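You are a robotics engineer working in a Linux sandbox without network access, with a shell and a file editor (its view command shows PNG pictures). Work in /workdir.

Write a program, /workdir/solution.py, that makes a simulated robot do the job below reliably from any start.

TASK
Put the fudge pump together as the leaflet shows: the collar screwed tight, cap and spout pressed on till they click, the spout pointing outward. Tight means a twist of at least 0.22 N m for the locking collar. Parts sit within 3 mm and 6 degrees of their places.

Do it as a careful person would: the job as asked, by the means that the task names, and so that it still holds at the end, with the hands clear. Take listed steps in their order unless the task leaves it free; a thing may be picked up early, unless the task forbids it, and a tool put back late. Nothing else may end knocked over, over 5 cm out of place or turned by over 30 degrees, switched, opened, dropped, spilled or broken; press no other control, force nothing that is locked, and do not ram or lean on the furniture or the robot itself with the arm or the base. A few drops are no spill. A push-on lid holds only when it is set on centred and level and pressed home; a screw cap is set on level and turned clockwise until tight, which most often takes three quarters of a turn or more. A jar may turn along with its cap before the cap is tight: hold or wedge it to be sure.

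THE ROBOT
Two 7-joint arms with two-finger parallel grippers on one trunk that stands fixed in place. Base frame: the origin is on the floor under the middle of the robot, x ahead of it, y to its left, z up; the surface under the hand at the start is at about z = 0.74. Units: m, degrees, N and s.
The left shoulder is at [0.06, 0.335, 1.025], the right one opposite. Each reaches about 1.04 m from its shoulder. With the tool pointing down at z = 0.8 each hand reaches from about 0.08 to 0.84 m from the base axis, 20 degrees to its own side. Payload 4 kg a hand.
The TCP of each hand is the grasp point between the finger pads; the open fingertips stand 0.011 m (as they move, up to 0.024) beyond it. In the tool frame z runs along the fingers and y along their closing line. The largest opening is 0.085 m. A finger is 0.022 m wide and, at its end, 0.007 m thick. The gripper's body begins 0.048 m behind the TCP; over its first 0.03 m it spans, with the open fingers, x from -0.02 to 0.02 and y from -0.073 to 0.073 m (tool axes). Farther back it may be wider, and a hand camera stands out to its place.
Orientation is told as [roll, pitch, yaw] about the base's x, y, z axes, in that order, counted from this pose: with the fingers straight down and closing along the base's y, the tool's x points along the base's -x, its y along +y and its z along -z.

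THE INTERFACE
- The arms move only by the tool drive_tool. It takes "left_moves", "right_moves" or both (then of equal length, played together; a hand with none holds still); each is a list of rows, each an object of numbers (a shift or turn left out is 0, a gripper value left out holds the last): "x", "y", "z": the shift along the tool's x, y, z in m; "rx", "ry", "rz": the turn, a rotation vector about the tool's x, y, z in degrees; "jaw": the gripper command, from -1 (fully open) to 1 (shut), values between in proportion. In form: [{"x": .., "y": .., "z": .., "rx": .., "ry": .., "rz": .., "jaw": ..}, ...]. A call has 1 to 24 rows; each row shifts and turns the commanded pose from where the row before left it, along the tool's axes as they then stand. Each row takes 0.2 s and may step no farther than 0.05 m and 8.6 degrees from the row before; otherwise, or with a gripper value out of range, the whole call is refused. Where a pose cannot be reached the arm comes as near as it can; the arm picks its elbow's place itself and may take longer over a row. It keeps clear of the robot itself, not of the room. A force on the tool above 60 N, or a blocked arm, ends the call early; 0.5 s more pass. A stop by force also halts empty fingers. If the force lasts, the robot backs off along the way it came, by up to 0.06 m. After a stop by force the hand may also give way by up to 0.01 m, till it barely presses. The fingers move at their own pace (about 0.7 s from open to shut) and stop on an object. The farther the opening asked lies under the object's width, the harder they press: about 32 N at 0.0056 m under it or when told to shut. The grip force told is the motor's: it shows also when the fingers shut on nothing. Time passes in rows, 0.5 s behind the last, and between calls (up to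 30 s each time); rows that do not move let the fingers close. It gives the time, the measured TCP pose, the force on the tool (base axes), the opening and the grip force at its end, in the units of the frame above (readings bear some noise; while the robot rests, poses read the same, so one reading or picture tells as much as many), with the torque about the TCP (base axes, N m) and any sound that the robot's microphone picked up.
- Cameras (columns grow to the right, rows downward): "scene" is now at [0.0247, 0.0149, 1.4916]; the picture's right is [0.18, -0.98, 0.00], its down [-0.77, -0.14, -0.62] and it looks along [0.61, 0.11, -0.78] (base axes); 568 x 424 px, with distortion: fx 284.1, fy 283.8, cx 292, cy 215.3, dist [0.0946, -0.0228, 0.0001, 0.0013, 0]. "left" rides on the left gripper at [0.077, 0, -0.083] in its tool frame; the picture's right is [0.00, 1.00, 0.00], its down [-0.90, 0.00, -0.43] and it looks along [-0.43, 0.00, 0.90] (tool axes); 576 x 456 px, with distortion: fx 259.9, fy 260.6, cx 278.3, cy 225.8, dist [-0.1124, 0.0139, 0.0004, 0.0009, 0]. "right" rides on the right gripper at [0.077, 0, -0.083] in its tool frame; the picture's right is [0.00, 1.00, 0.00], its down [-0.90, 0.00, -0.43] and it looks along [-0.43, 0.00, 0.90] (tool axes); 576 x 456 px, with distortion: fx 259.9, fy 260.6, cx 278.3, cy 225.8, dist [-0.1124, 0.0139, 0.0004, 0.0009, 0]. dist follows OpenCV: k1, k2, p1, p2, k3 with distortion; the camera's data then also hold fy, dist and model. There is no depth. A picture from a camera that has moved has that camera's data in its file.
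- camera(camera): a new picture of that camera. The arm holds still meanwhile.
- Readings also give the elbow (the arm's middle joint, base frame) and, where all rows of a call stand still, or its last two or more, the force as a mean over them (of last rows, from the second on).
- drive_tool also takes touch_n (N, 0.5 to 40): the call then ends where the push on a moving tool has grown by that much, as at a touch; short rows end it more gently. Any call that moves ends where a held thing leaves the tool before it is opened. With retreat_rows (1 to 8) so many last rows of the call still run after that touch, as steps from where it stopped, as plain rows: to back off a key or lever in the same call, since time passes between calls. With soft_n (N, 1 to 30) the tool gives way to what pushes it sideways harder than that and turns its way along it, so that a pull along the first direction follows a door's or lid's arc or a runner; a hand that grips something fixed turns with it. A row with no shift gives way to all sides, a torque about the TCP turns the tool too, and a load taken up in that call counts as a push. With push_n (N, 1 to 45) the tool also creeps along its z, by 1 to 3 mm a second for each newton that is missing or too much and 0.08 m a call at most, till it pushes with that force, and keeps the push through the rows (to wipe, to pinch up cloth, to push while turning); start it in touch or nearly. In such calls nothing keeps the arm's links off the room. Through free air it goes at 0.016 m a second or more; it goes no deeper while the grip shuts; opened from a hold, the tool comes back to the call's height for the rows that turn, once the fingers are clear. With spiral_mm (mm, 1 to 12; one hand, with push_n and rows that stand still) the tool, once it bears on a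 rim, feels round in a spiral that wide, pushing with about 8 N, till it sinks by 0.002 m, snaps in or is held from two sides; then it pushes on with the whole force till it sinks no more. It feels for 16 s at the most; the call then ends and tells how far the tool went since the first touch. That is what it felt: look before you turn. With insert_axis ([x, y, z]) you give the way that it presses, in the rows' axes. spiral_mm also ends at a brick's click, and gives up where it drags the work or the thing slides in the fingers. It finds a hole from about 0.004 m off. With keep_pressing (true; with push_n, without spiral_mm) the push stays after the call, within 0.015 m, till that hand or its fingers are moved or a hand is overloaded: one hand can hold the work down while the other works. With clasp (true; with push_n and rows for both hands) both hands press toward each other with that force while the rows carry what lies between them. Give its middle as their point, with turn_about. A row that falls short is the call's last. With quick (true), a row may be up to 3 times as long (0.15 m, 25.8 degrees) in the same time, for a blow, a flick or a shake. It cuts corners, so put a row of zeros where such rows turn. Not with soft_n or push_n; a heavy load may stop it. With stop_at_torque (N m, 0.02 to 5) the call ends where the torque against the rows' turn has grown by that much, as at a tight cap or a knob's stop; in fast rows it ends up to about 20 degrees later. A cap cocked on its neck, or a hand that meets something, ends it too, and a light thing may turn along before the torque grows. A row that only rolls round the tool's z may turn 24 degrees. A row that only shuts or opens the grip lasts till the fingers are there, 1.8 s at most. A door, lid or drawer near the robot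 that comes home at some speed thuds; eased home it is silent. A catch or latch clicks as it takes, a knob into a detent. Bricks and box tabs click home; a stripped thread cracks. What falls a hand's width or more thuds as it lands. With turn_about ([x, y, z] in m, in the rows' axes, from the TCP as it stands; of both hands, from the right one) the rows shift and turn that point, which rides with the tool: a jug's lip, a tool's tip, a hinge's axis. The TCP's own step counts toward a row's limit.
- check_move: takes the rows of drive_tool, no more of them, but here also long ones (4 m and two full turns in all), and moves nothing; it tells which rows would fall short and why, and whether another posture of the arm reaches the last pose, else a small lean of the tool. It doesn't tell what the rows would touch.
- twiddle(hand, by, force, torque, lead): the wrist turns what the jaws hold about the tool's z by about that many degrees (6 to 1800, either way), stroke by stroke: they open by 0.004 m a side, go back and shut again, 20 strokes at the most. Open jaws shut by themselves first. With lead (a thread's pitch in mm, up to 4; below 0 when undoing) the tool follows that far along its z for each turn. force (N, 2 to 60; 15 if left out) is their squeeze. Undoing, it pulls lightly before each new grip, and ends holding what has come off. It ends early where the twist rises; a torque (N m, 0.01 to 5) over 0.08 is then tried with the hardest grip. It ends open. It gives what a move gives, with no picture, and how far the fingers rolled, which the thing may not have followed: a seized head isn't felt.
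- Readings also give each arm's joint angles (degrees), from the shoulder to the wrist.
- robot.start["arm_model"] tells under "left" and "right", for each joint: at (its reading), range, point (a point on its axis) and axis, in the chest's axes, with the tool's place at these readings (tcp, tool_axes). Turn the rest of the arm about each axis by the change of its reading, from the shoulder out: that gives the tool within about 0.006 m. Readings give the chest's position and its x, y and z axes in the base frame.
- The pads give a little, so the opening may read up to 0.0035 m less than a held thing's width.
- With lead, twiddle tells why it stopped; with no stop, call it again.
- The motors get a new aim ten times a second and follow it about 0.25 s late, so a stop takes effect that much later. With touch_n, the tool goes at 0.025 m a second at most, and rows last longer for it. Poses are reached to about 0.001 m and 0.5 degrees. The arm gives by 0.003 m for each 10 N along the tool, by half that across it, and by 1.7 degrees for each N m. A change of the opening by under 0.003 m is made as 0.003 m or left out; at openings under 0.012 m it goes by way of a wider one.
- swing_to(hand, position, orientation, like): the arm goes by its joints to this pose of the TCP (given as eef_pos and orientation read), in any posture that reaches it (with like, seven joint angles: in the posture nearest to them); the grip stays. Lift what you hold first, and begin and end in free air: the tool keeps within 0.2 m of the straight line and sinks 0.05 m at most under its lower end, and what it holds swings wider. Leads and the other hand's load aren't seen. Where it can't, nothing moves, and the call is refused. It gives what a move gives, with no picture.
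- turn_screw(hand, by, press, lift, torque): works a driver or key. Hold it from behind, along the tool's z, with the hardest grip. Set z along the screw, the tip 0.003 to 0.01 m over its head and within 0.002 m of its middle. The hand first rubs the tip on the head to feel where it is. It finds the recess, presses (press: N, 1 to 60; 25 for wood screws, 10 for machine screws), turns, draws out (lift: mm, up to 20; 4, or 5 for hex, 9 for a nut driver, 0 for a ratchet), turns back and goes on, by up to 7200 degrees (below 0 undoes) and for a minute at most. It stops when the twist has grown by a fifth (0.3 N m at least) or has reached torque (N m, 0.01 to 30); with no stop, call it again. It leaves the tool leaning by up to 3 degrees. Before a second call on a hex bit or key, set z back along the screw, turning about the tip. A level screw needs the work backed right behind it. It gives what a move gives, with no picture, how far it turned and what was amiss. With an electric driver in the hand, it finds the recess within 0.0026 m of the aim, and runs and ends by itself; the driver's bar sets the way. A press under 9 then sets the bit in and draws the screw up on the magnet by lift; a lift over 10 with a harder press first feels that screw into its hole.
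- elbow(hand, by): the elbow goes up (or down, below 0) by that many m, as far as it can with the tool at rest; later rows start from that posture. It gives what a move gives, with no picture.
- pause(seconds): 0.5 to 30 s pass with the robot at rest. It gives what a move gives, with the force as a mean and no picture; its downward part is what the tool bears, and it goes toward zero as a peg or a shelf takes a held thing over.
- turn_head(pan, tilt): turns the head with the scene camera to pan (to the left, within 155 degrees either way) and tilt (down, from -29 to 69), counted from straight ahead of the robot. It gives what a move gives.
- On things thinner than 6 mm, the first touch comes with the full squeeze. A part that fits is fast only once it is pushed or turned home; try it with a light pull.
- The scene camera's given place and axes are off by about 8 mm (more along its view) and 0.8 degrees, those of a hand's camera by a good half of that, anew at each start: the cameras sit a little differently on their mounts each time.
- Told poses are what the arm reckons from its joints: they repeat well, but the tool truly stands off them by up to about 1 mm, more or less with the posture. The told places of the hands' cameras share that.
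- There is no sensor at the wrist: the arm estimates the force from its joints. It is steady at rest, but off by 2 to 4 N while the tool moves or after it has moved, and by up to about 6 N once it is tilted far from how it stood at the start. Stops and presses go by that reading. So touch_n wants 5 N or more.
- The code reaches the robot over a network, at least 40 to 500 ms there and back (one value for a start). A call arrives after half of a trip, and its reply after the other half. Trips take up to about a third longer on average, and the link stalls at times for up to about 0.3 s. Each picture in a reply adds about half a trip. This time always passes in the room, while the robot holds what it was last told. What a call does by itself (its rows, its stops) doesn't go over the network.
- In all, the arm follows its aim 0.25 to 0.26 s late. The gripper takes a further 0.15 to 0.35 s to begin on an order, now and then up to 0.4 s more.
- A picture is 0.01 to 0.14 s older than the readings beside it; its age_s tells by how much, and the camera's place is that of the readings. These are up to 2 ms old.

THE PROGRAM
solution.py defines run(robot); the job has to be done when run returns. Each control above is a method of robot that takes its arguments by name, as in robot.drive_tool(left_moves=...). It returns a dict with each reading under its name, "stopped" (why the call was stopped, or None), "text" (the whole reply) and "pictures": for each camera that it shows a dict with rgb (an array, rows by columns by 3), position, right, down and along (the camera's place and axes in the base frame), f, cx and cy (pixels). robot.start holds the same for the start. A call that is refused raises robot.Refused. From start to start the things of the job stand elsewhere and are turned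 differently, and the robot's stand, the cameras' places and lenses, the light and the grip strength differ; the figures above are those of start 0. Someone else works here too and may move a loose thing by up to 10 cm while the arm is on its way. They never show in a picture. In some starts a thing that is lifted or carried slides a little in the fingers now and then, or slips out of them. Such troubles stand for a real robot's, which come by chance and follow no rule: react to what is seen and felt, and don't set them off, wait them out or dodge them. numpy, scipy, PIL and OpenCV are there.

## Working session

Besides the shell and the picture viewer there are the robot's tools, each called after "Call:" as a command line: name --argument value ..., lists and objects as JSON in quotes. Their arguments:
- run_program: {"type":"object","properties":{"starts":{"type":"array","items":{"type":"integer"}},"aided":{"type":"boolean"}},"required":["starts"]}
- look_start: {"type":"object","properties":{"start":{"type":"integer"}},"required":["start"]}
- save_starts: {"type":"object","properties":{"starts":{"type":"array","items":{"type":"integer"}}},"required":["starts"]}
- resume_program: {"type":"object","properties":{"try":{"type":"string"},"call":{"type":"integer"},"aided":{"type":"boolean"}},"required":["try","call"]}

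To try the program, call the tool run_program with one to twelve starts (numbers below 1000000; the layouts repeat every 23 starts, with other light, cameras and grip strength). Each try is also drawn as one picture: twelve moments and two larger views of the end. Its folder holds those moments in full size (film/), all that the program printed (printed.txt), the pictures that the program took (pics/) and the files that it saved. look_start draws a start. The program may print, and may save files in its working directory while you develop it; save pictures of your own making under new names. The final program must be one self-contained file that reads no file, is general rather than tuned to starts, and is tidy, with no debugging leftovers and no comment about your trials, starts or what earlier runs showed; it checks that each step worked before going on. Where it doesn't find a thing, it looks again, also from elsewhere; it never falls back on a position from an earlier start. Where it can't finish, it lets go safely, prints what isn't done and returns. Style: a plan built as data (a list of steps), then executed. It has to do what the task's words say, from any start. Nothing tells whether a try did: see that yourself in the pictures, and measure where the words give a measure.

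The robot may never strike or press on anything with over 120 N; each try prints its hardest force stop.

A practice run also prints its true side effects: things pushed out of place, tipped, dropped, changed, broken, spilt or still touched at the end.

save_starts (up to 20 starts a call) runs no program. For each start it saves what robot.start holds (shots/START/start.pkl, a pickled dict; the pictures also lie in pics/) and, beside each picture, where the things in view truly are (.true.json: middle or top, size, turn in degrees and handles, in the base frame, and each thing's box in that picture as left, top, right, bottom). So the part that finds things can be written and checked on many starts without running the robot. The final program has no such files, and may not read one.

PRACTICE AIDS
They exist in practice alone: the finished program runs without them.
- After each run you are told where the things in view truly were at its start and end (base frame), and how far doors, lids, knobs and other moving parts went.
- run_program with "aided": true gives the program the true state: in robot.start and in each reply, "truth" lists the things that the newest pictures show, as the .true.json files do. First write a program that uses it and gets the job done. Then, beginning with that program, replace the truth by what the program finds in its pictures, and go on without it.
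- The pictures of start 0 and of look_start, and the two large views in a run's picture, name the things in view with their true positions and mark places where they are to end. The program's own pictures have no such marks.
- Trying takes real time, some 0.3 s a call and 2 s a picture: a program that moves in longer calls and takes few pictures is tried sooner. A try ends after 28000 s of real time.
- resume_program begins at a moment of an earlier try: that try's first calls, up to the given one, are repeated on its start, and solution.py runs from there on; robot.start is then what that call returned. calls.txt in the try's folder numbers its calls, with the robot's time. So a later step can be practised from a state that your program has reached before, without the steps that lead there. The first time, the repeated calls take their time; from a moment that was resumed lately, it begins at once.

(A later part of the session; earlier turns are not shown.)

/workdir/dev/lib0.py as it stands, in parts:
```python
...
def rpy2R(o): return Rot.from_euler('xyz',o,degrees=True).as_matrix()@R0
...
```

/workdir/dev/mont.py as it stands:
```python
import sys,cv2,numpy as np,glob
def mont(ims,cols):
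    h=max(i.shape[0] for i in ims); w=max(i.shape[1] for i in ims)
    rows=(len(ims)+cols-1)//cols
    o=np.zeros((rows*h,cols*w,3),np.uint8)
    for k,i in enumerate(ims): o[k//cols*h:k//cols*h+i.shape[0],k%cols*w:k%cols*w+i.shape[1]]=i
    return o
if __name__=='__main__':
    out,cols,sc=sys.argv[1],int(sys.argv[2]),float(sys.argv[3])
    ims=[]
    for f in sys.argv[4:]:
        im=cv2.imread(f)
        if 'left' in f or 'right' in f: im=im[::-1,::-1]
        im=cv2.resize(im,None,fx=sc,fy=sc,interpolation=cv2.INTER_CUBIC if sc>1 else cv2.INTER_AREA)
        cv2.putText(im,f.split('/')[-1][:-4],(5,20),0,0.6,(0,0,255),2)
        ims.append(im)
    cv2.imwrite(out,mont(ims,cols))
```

View /workdir/pics/a.png

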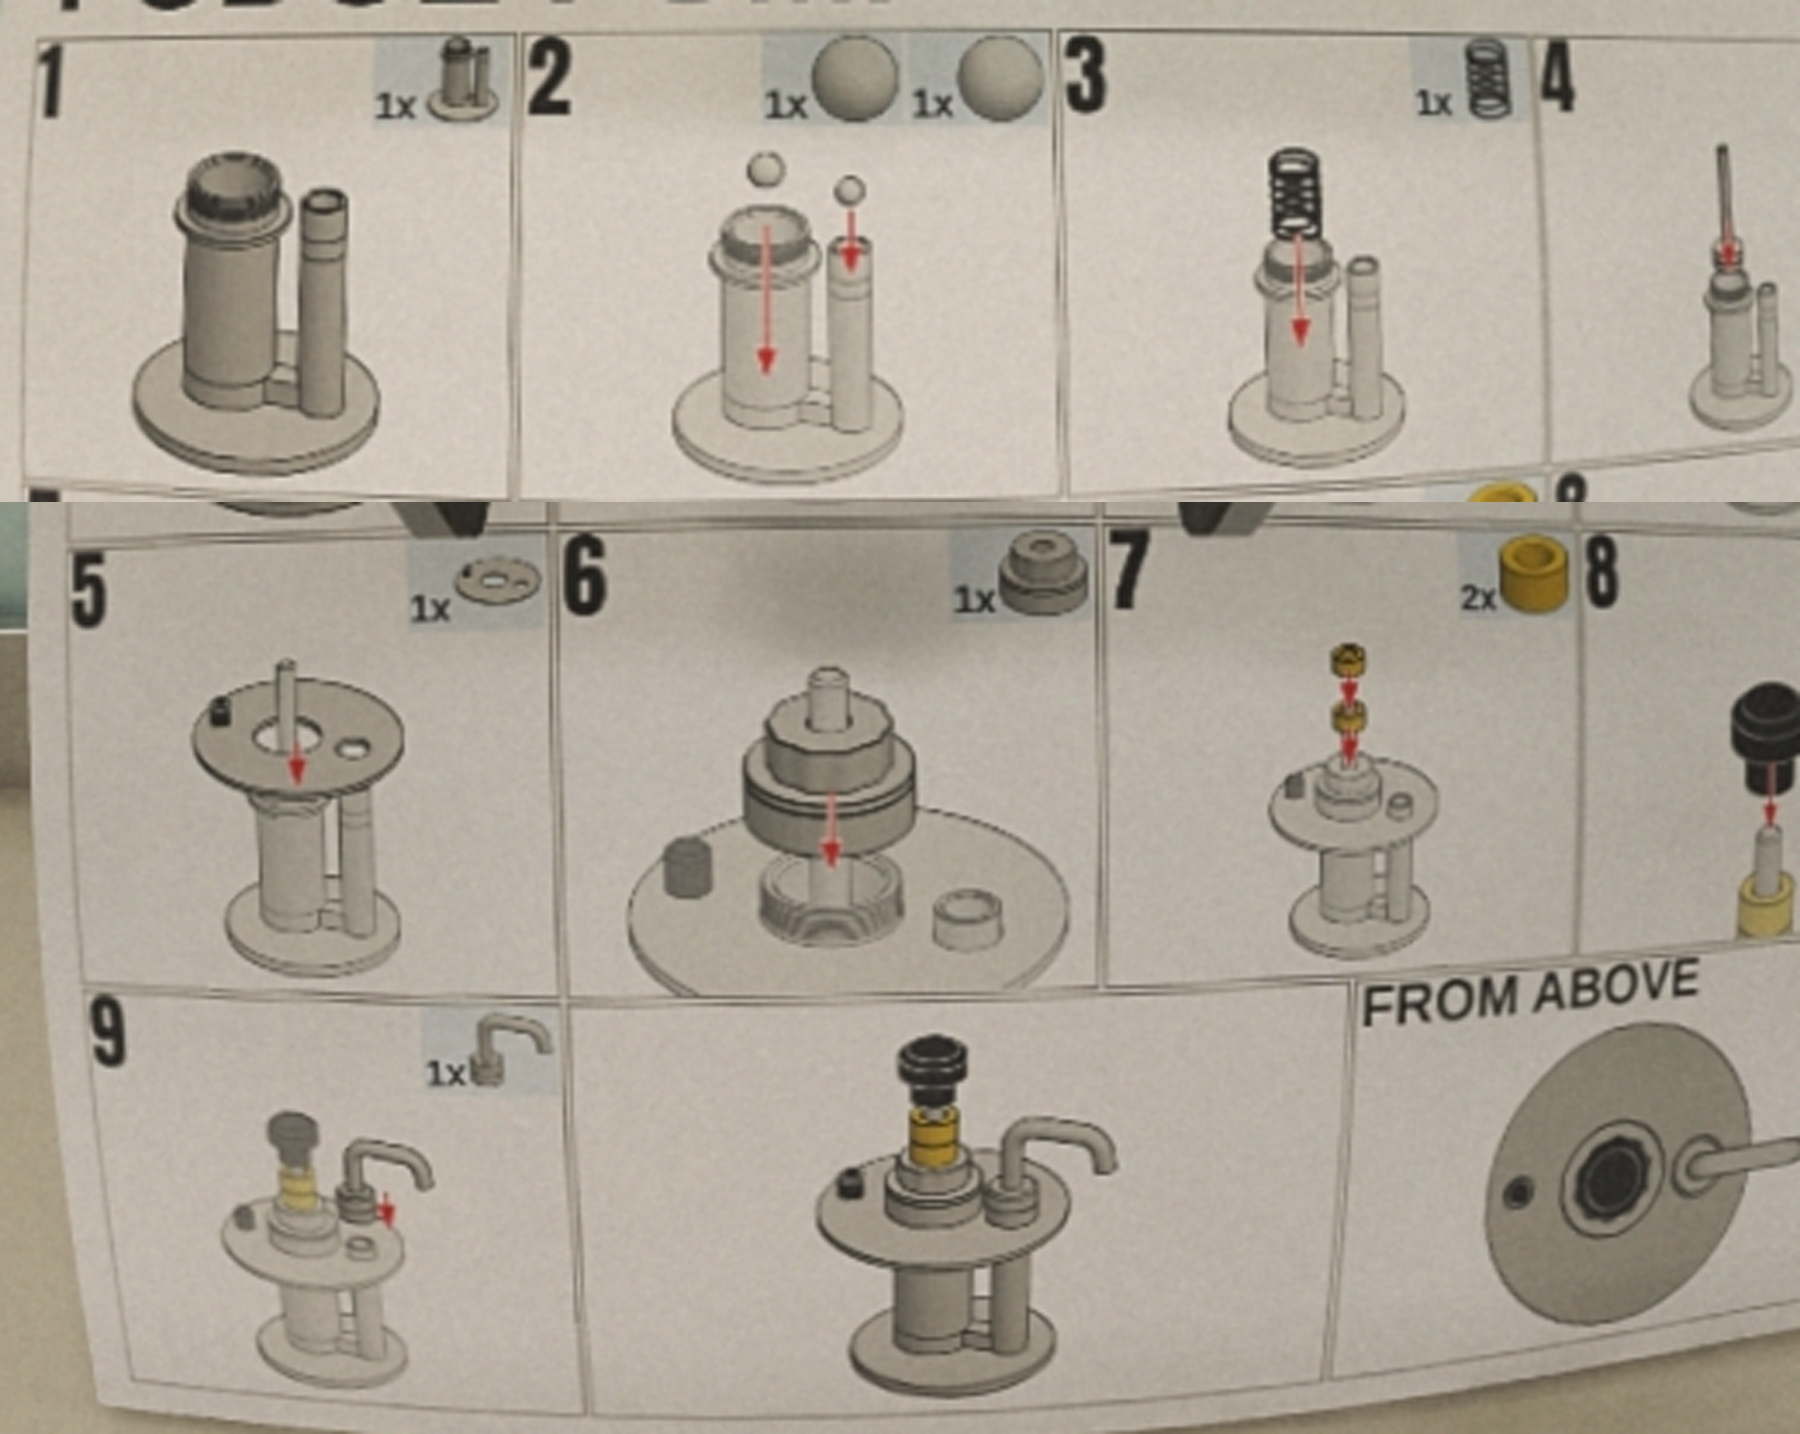

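View /workdir/runs/003_start0/film.png

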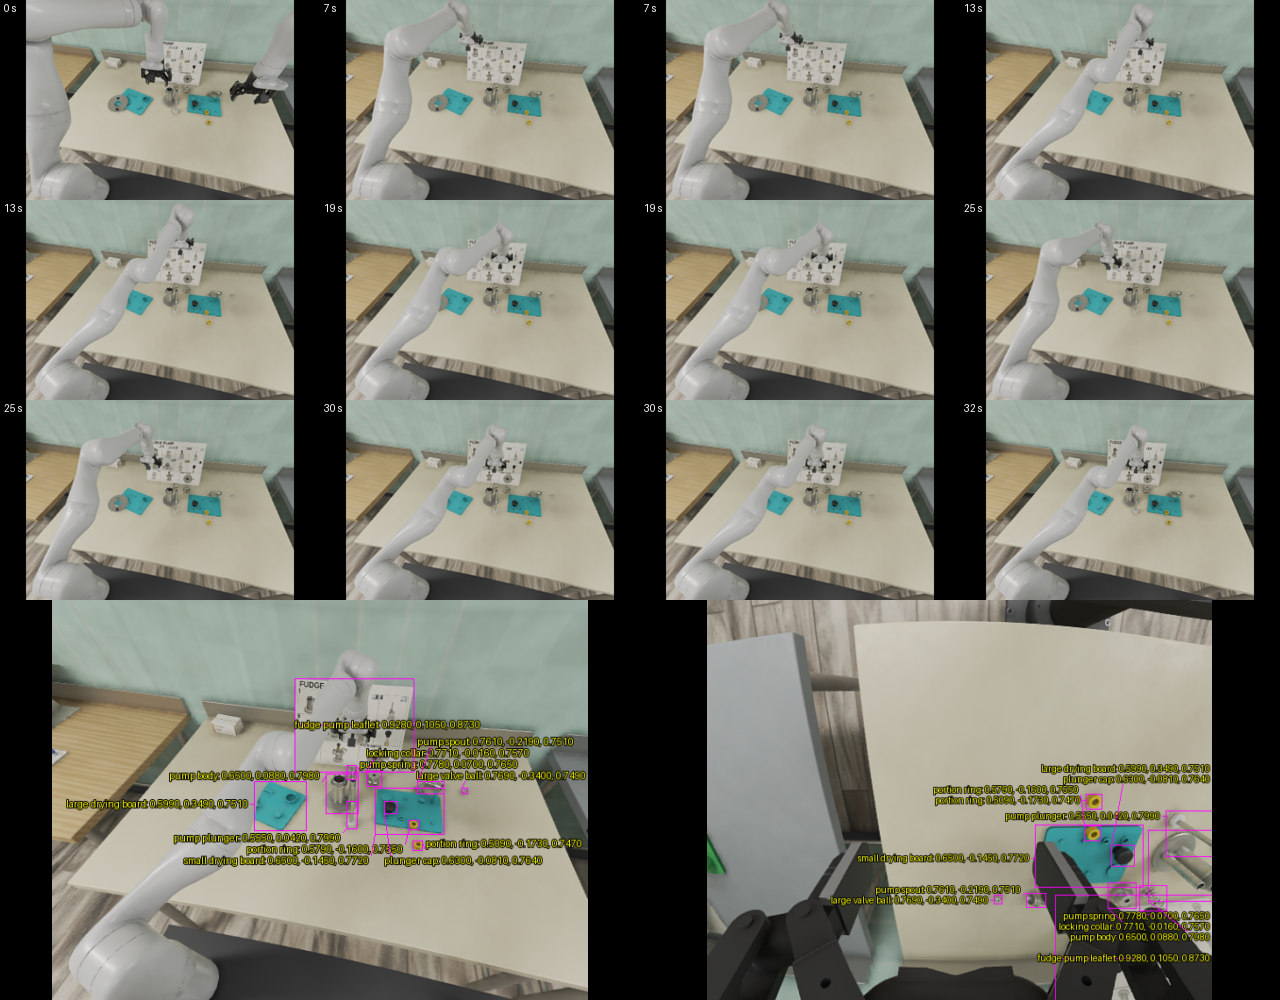

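```bash
cd /workdir; python3 -c "
import sys; sys.path.insert(0,'dev')
from mont import mont
import pickle,cv2,numpy as np
for k,rng in enumerate((range(0,12),range(12,23))):
    ims=[]
    for s in rng:
        d=pickle.load(open(f'shots/{s}/start.pkl','rb'))
        im=d['pictures']['scene']['rgb'][50:320,100:500,::-1]
        im=cv2.resize(im,None,fx=1.6,fy=1.6,interpolation=cv2.INTER_CUBIC)
        cv2.putText(im,str(s),(5,25),0,0.9,(0,0,255),2); ims.append(im)
    cv2.imwrite(f'pics/{\"ab\"[k]}.png',mont(ims,3))
"
```

```text
(no output)
```

View /workdir/pics/a.png

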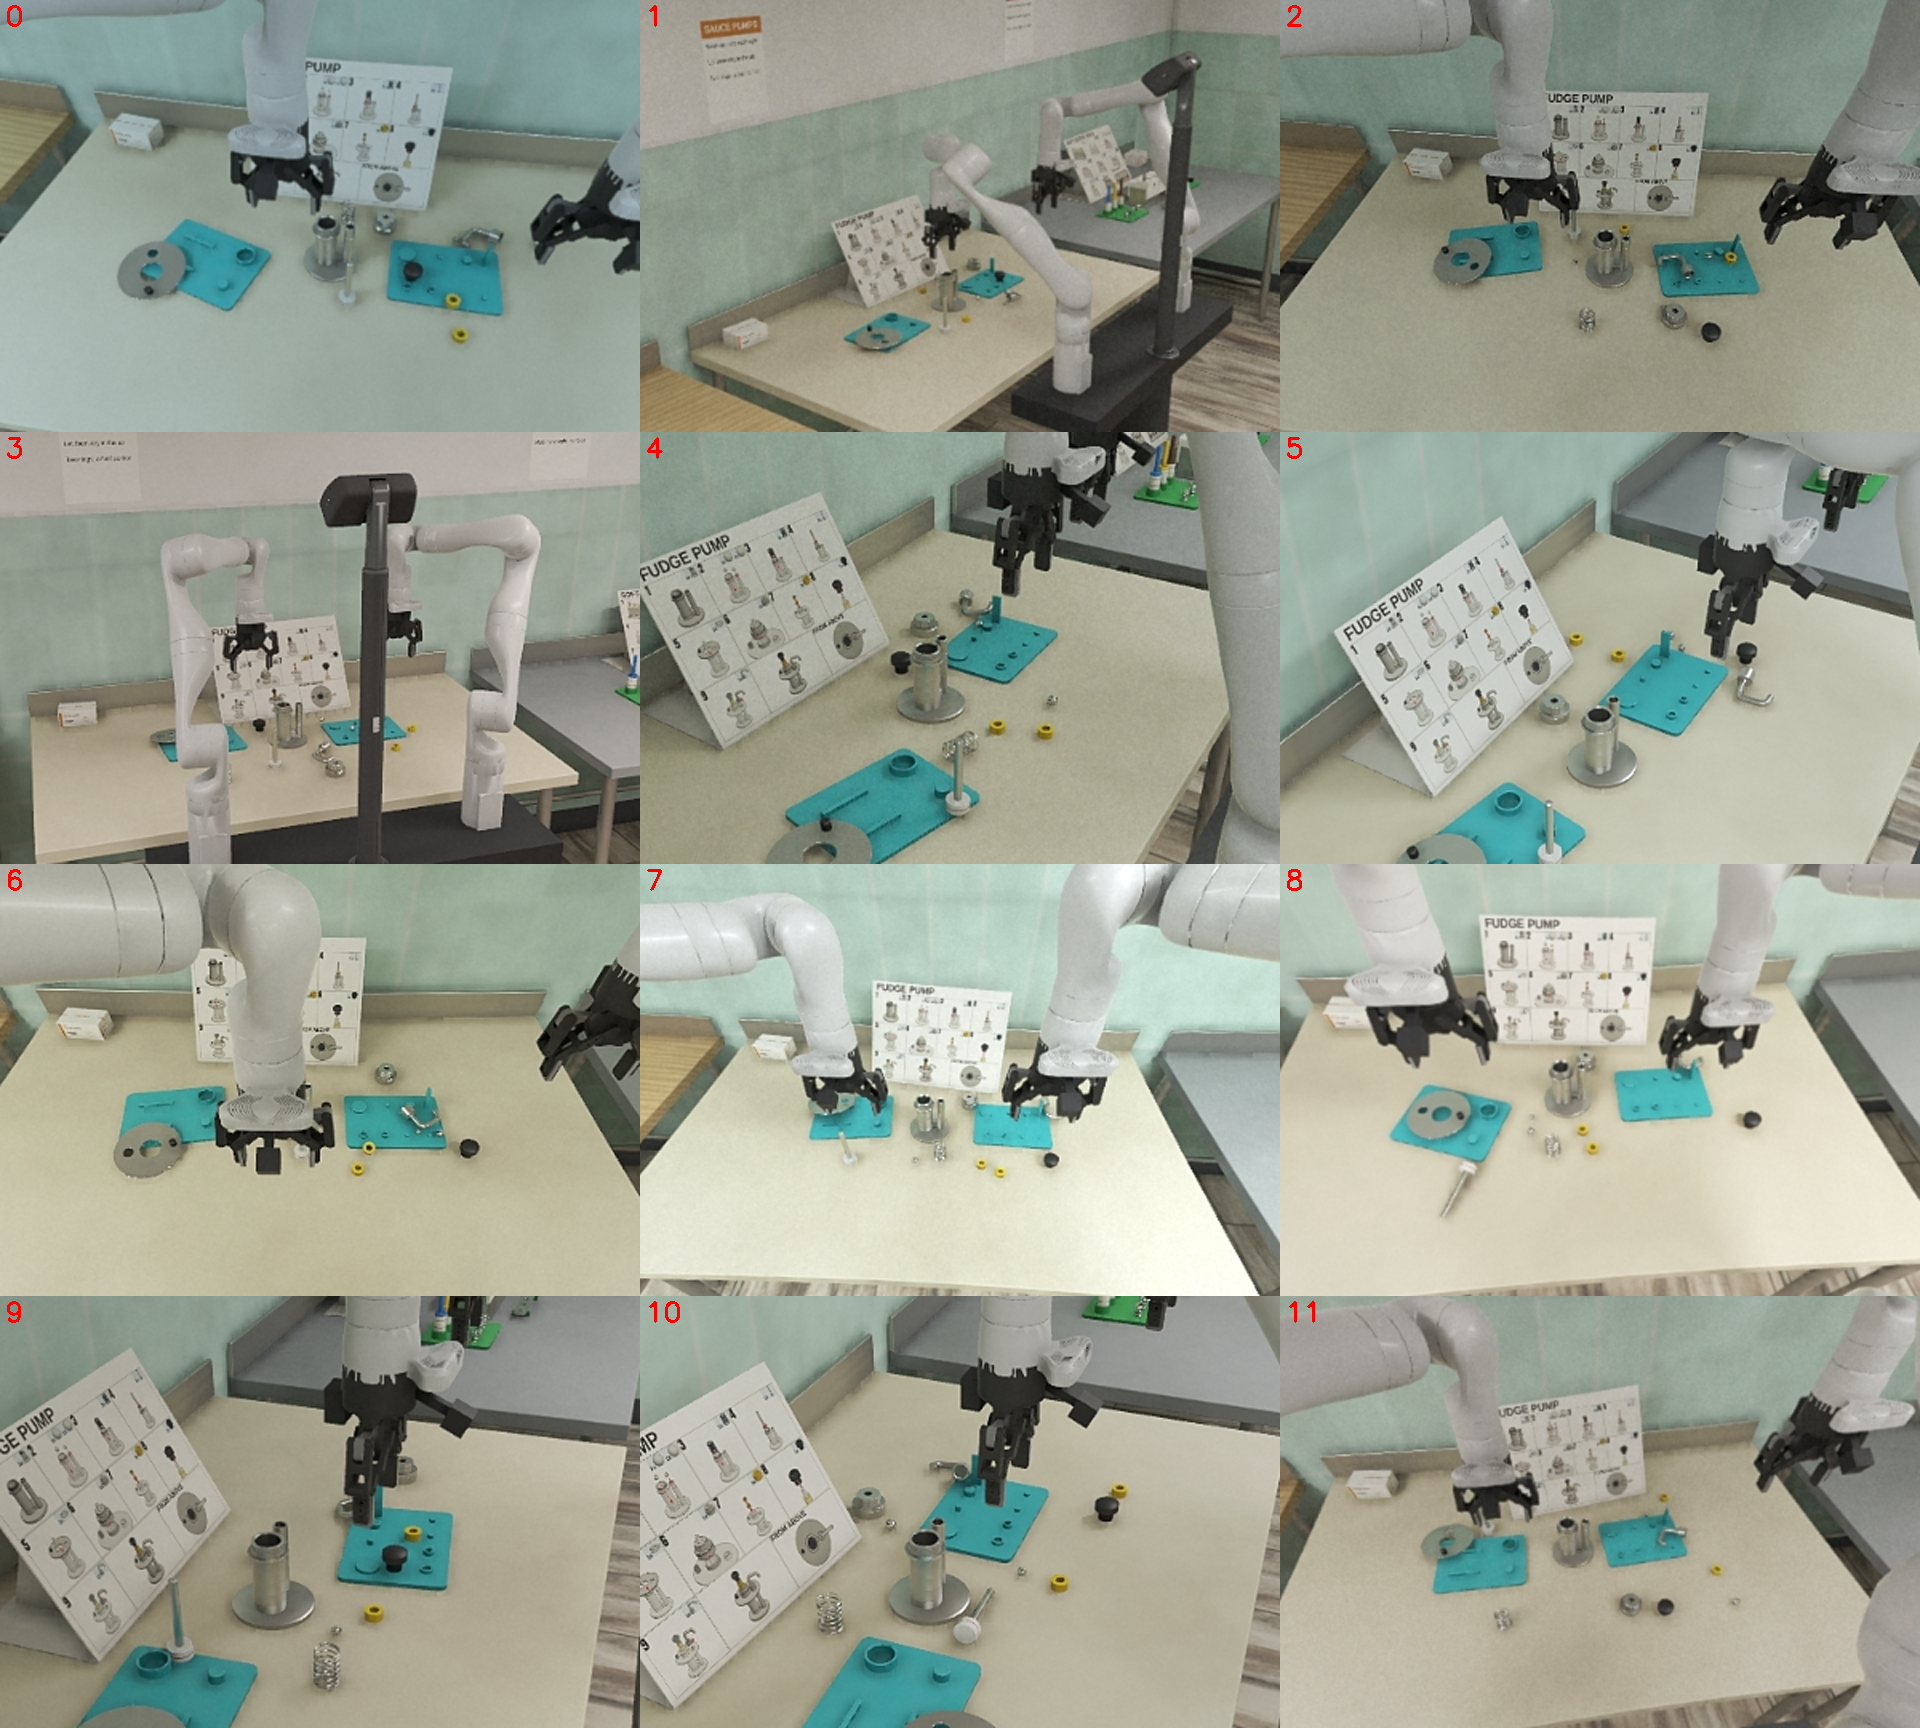

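View /workdir/pics/b.png

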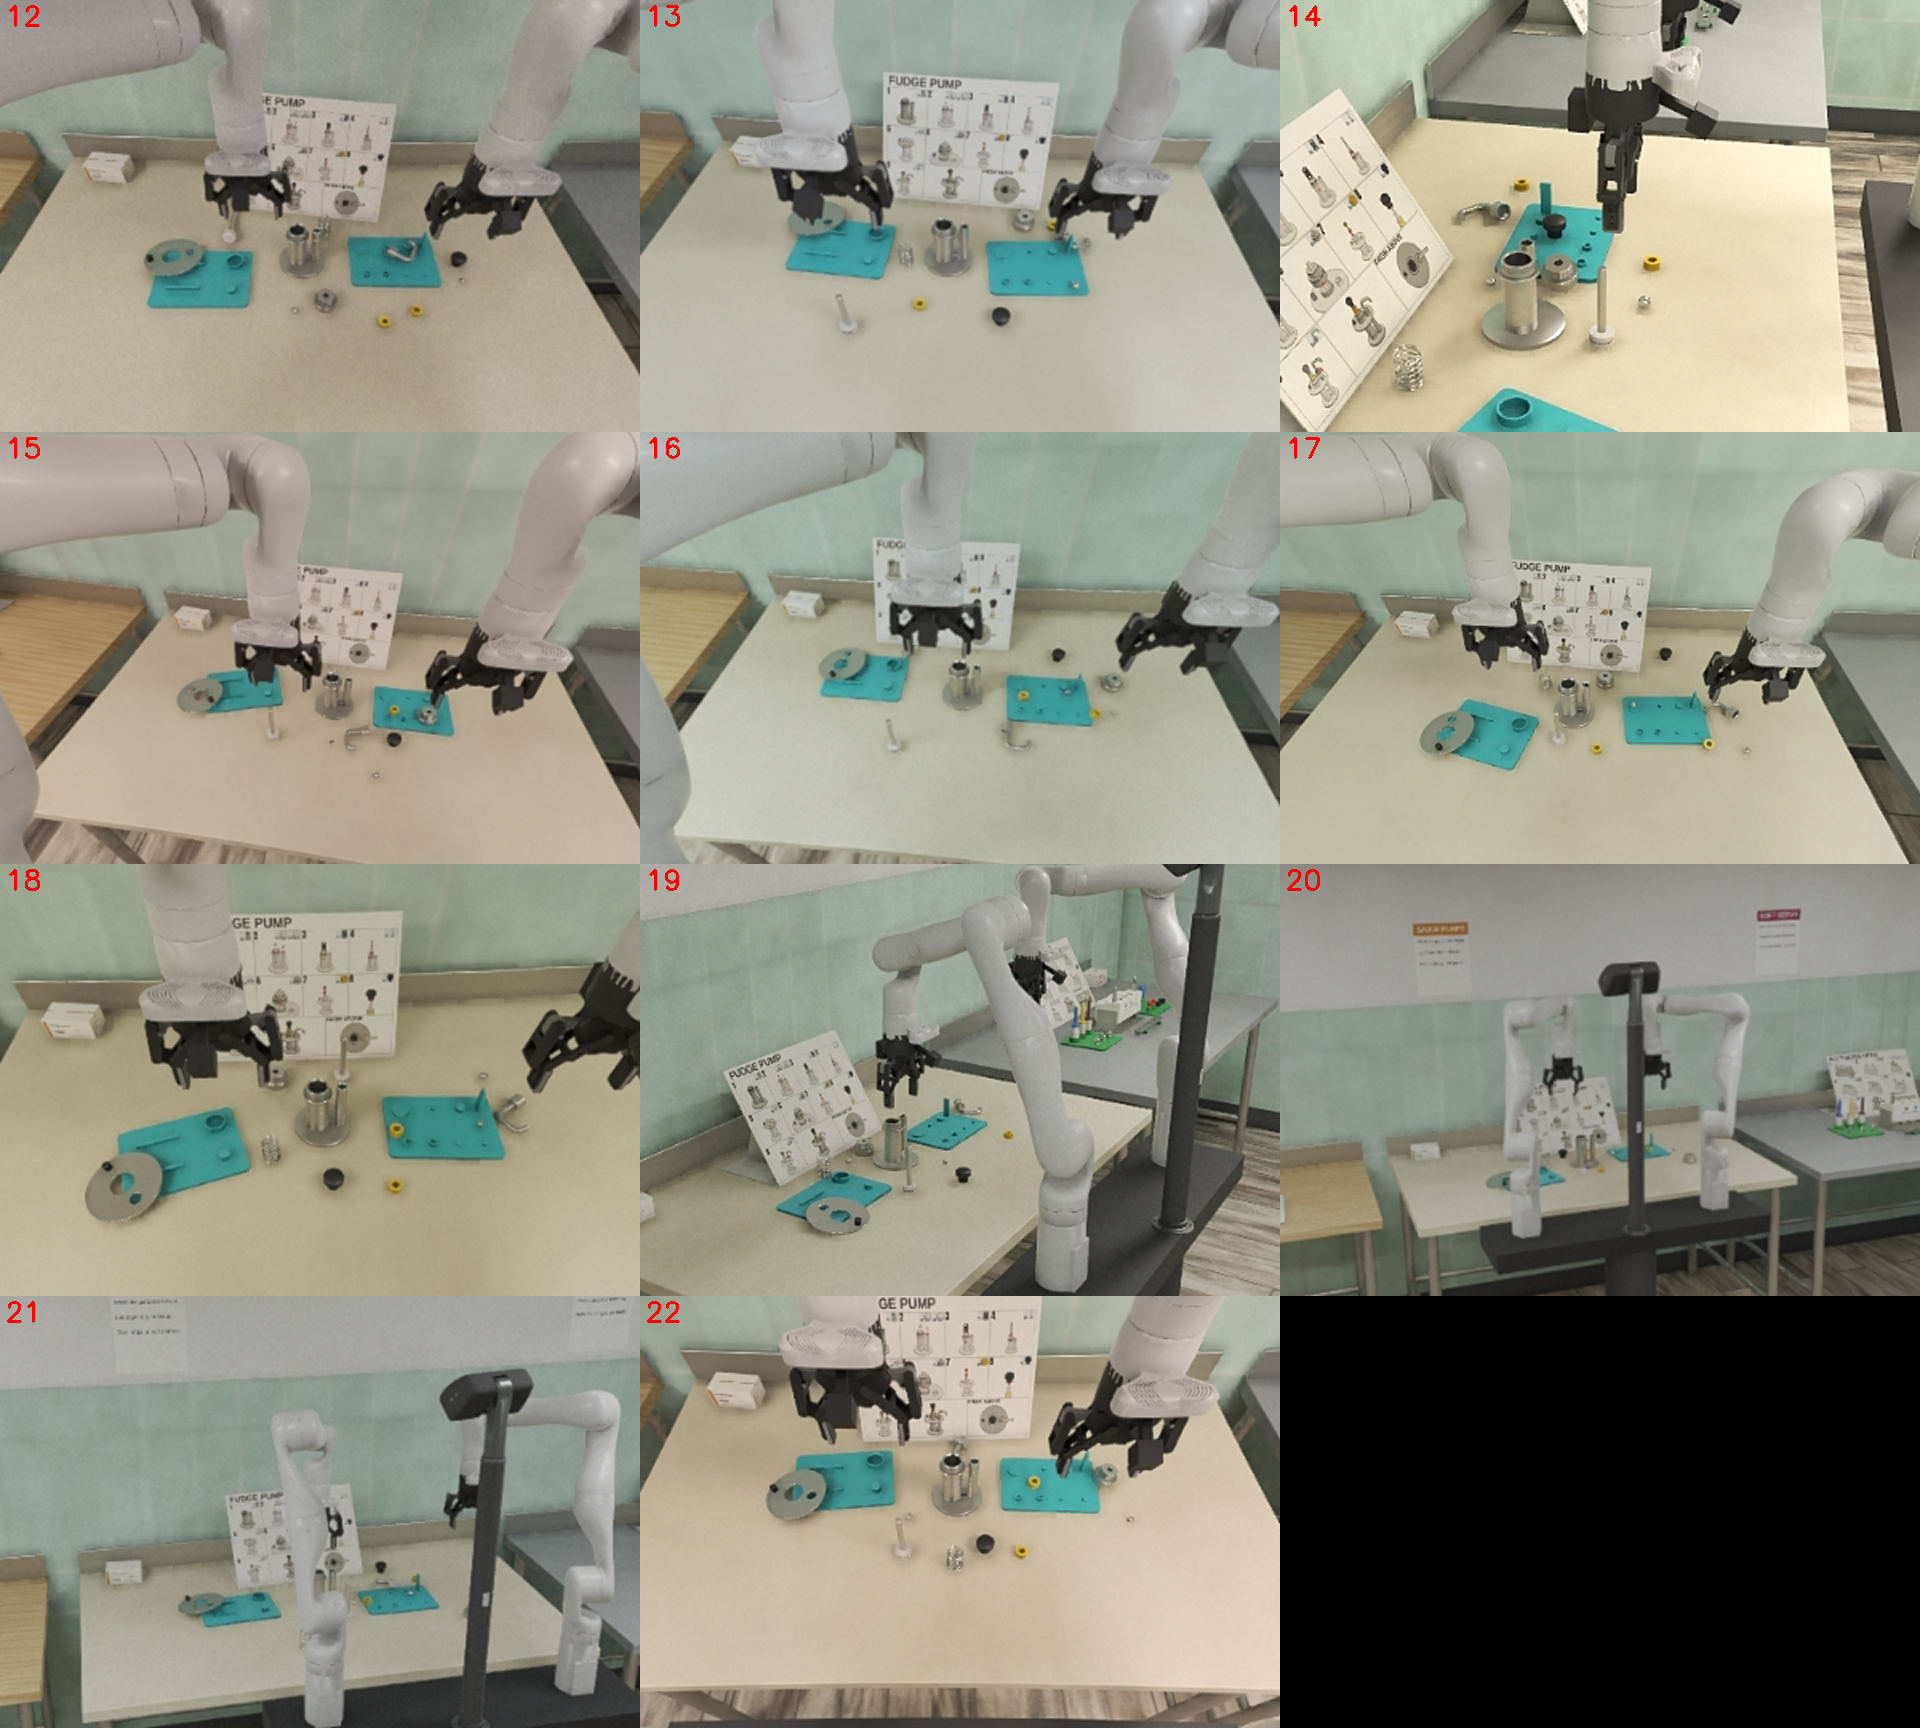

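```bash
cd /workdir; python3 -c "
exec(open('dev/lib0.py').read())
np.set_printoptions(precision=4,suppress=True,linewidth=200)
for s in range(23):
    d=pickle.load(open(f'shots/{s}/start.pkl','rb'))
    for h in ('left','right'):
        p=d['pictures'][h]; R=rpy2R(d[h+'_orientation'])
        print(s,h[0],p['rgb'].shape[:2],R.T@(p['position']-d[h+'_eef_pos']),R.T@p['along'],R.T@p['right'],p['f'],p.get('fy'),p['cx'],p['cy'],p.get('dist'),p.get('model')) if h=='left' else print('     ',R.T@(p['position']-d[h+'_eef_pos']),p['f'],p['rgb'].shape[:2],'scene',d['pictures']['scene']['position'],d['pictures']['scene']['f'],d['pictures']['scene'].get('model'),d['chest position'],np.round(d['arm_model']['left']['point'][1],3))
"; python3 -c "
import sys; sys.path.insert(0,'/workdir/dev')
from mont import mont
import pickle,cv2,numpy as np
ims=[]
for s in range(23):
    d=pickle.load(open(f'/workdir/shots/{s}/start.pkl','rb'))
    im=np.ascontiguousarray(d['pictures']['right']['rgb'][::-1,::-1,::-1])
    im=cv2.resize(im,None,fx=400/im.shape[1],fy=400/im.shape[1],interpolation=cv2.INTER_AREA)
    cv2.putText(im,str(s),(5,25),0,0.9,(0,0,255),2); ims.append(im)
cv2.imwrite(f'/workdir/pics/a.png',mont(ims,5))
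"
```

```text
0 l (456, 576) [ 0.0775  0.0008 -0.0825] [-0.4293  0.0003  0.9032] [-0.0011  1.     -0.0009] 259.9 260.6 278.3 225.8 [-0.1124  0.0139  0.0004  0.0009  0.    ] radial
      [ 0.0763  0.0004 -0.0828] 259.9 (456, 576) scene [0.0247 0.0149 1.4916] 284.1 radial [0.0001, 0.0002, 1.0249] [0.06  0.335 0.   ]
1 l (456, 576) [ 0.076  -0.0007 -0.0822] [-0.4307  0.0003  0.9025] [ 0.0007  1.     -0.0001] 259.9 260.6 278.3 225.8 [-0.1124  0.0139  0.0004  0.0009  0.    ] radial
      [ 0.0783 -0.0007 -0.0821] 259.9 (456, 576) scene [-0.9811  2.263   1.9072] 562.8 radial [-0.0, 0.0, 1.0248] [0.057 0.335 0.   ]
2 l (456, 576) [ 0.076  -0.0004 -0.0825] [-0.4298 -0.0009  0.903 ] [-0.0016  1.      0.0003] 259.9 260.6 278.3 225.8 [-0.1124  0.0139  0.0004  0.0009  0.    ] radial
      [ 0.0769 -0.0005 -0.083 ] 259.9 (456, 576) scene [0.027  0.0093 1.4936] 247.8 radial [-0.0001, -0.0002, 1.0247] [0.06  0.335 0.   ]
3 l (456, 576) [ 0.0764  0.0008 -0.0826] [-0.4301  0.      0.9028] [-0.0007  1.     -0.0003] 259.9 260.6 278.3 225.8 [-0.1124  0.0139  0.0004  0.0009  0.    ] radial
      [ 0.076  -0.0002 -0.0826] 259.9 (456, 576) scene [-1.6659  0.618   1.8116] 562.8 radial [0.0001, 0.0001, 1.0247] [0.061 0.335 0.   ]
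4 l (456, 576) [ 0.0767  0.0009 -0.0824] [-0.4311 -0.0006  0.9022] [-0.0014  1.      0.    ] 259.9 260.6 278.3 225.8 [-0.1124  0.0139  0.0004  0.0009  0.    ] radial
      [ 0.0765  0.0003 -0.0829] 259.9 (456, 576) scene [-0.005   1.1177  1.5544] 562.8 radial [0.0, 0.0001, 1.0246] [0.06  0.335 0.   ]
5 l (456, 576) [ 0.0779 -0.0002 -0.0823] [-0.4308  0.0009  0.9025] [ 0.0012  1.     -0.0003] 259.9 260.6 278.3 225.8 [-0.1124  0.0139  0.0004  0.0009  0.    ] radial
      [ 0.0772  0.0004 -0.0829] 259.9 (456, 576) scene [0.111  1.0451 1.7596] 562.8 radial [-0.0002, -0.0001, 1.0248] [0.061 0.335 0.   ]
6 l (456, 576) [ 0.0767 -0.0005 -0.0826] [-0.4305 -0.0001  0.9026] [0.0006 1.     0.0005] 259.9 260.6 278.3 225.8 [-0.1124  0.0139  0.0004  0.0009  0.    ] radial
      [ 0.0773 -0.0006 -0.0826] 259.9 (456, 576) scene [0.0283 0.0011 1.4946] 270.7 radial [0.0, 0.0, 1.0247] [0.062 0.335 0.   ]
7 l (456, 576) [ 0.0761 -0.0008 -0.0823] [-0.4305  0.0004  0.9027] [ 0.0006  1.     -0.0003] 259.9 260.6 278.3 225.8 [-0.1124  0.0139  0.0004  0.0009  0.    ] radial
      [ 0.0772 -0.0005 -0.0827] 259.9 (456, 576) scene [0.0292 0.0052 1.4962] 213.9 radial [0.0001, 0.0, 1.025] [0.058 0.335 0.   ]
8 l (456, 576) [ 0.076  -0.0007 -0.0824] [-0.4304  0.0013  0.9026] [ 0.0001  1.     -0.0014] 259.9 260.6 278.3 225.8 [-0.1124  0.0139  0.0004  0.0009  0.    ] radial
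      [ 0.0772 -0.0003 -0.0828] 259.9 (456, 576) scene [ 0.0227 -0.0046  1.4876] 249.4 radial [0.0001, -0.0, 1.0248] [0.061 0.335 0.   ]
9 l (456, 576) [ 0.0773  0.0012 -0.0827] [-0.4307  0.0011  0.9024] [-0.0025  1.     -0.0024] 259.9 260.6 278.3 225.8 [-0.1124  0.0139  0.0004  0.0009  0.    ] radial
      [ 0.0766  0.0008 -0.0829] 259.9 (456, 576) scene [0.2374 1.1021 1.4847] 562.8 radial [-0.0, -0.0, 1.0249] [0.058 0.335 0.   ]
10 l (456, 576) [ 0.0769  0.0011 -0.0821] [-0.4289 -0.0014  0.9033] [-0.0003  1.      0.0014] 259.9 260.6 278.3 225.8 [-0.1124  0.0139  0.0004  0.0009  0.    ] radial
      [ 0.0764  0.0003 -0.0828] 259.9 (456, 576) scene [0.2551 1.0126 1.5433] 562.8 radial [0.0001, -0.0, 1.0249] [0.06  0.335 0.   ]
11 l (456, 576) [ 0.0775  0.0007 -0.0828] [-0.4311  0.0004  0.9023] [ 0.0006  1.     -0.0001] 259.9 260.6 278.3 225.8 [-0.1124  0.0139  0.0004  0.0009  0.    ] radial
      [ 0.0768  0.0005 -0.0828] 259.9 (456, 576) scene [ 0.0251 -0.0116  1.4914] 220.7 radial [-0.0002, -0.0, 1.0246] [0.061 0.335 0.   ]
12 l (456, 576) [ 0.0773  0.0008 -0.0826] [-0.4288  0.0012  0.9033] [-0.0001  1.     -0.0013] 259.9 260.6 278.3 225.8 [-0.1124  0.0139  0.0004  0.0009  0.    ] radial
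      [ 0.0766  0.0003 -0.0832] 259.9 (456, 576) scene [ 0.0262 -0.0001  1.4919] 239.1 radial [0.0, 0.0002, 1.0247] [0.061 0.335 0.   ]
13 l (456, 576) [ 0.076   0.0004 -0.0823] [-0.4301 -0.0007  0.9028] [0.0006 1.     0.001 ] 259.9 260.6 278.3 225.8 [-0.1124  0.0139  0.0004  0.0009  0.    ] radial
      [ 0.0764  0.     -0.0828] 259.9 (456, 576) scene [0.0263 0.0066 1.4923] 255.0 radial [-0.0001, 0.0, 1.0247] [0.06  0.335 0.   ]
14 l (456, 576) [ 0.0754  0.0001 -0.0817] [-0.4297 -0.0009  0.903 ] [0.0007 1.     0.0014] 259.9 260.6 278.3 225.8 [-0.1124  0.0139  0.0004  0.0009  0.    ] radial
      [ 0.0767 -0.0005 -0.0829] 259.9 (456, 576) scene [0.3678 1.0717 1.4583] 562.8 radial [0.0001, -0.0002, 1.0248] [0.059 0.335 0.   ]
15 l (456, 576) [ 0.0771  0.0007 -0.0824] [-0.4299 -0.0012  0.9029] [0.0005 1.     0.0016] 259.9 260.6 278.3 225.8 [-0.1124  0.0139  0.0004  0.0009  0.    ] radial
      [ 0.0763  0.0001 -0.0828] 259.9 (456, 576) scene [0.0289 0.0139 1.4972] 208.1 radial [-0.0003, 0.0, 1.0247] [0.06  0.335 0.   ]
16 l (456, 576) [ 0.0762  0.0006 -0.0825] [-0.4303  0.0012  0.9027] [ 0.0003  1.     -0.001 ] 259.9 260.6 278.3 225.8 [-0.1124  0.0139  0.0004  0.0009  0.    ] radial
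      [ 0.0765 -0.0003 -0.083 ] 259.9 (456, 576) scene [0.0262 0.0079 1.4922] 217.1 radial [0.0001, -0.0, 1.0248] [0.062 0.335 0.   ]
17 l (456, 576) [ 0.0776  0.0008 -0.0824] [-0.4304 -0.0009  0.9027] [-0.001   1.      0.0005] 259.9 260.6 278.3 225.8 [-0.1124  0.0139  0.0004  0.0009  0.    ] radial
      [ 0.0765  0.0004 -0.0828] 259.9 (456, 576) scene [0.0297 0.0051 1.4968] 216.4 radial [0.0, -0.0001, 1.0248] [0.059 0.335 0.   ]
18 l (456, 576) [ 0.0777  0.0008 -0.0823] [-0.4293 -0.001   0.9032] [-0.0028  1.     -0.0001] 259.9 260.6 278.3 225.8 [-0.1124  0.0139  0.0004  0.0009  0.    ] radial
      [ 0.0766  0.0006 -0.0829] 259.9 (456, 576) scene [ 0.0265 -0.0033  1.4924] 289.8 radial [-0.0001, 0.0001, 1.0249] [0.062 0.335 0.   ]
19 l (456, 576) [ 0.0763 -0.0001 -0.0827] [-0.4295 -0.0014  0.9031] [-0.0002  1.      0.0014] 259.9 260.6 278.3 225.8 [-0.1124  0.0139  0.0004  0.0009  0.    ] radial
      [ 0.0769  0.     -0.0831] 259.9 (456, 576) scene [-0.561   1.7492  1.6948] 562.8 radial [0.0, 0.0, 1.0247] [0.059 0.335 0.   ]
20 l (456, 576) [ 0.0765  0.0008 -0.0826] [-0.4307 -0.0018  0.9025] [-0.0009  1.      0.0015] 259.9 260.6 278.3 225.8 [-0.1124  0.0139  0.0004  0.0009  0.    ] radial
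      [ 0.076  -0.0001 -0.083 ] 259.9 (456, 576) scene [-2.5629  0.988   1.8428] 562.8 radial [0.0001, -0.0002, 1.0247] [0.062 0.335 0.   ]
21 l (456, 576) [ 0.0776  0.0006 -0.0826] [-0.4307  0.0004  0.9025] [-0.0017  1.     -0.0012] 259.9 260.6 278.3 225.8 [-0.1124  0.0139  0.0004  0.0009  0.    ] radial
      [ 0.0768  0.0008 -0.0827] 259.9 (456, 576) scene [-1.7449  0.7996  1.9677] 562.8 radial [0.0001, -0.0002, 1.0247] [0.059 0.335 0.   ]
22 l (456, 576) [ 0.0741 -0.0009 -0.0776] [-0.4307 -0.0012  0.9025] [-0.0004  1.      0.0012] 259.9 260.6 278.3 225.8 [-0.1124  0.0139  0.0004  0.0009  0.    ] radial
      [ 0.0776 -0.0004 -0.0828] 259.9 (456, 576) scene [0.0178 0.0001 1.4821] 257.5 radial [0.0, 0.0, 1.0248] [0.061 0.335 0.   ]
```

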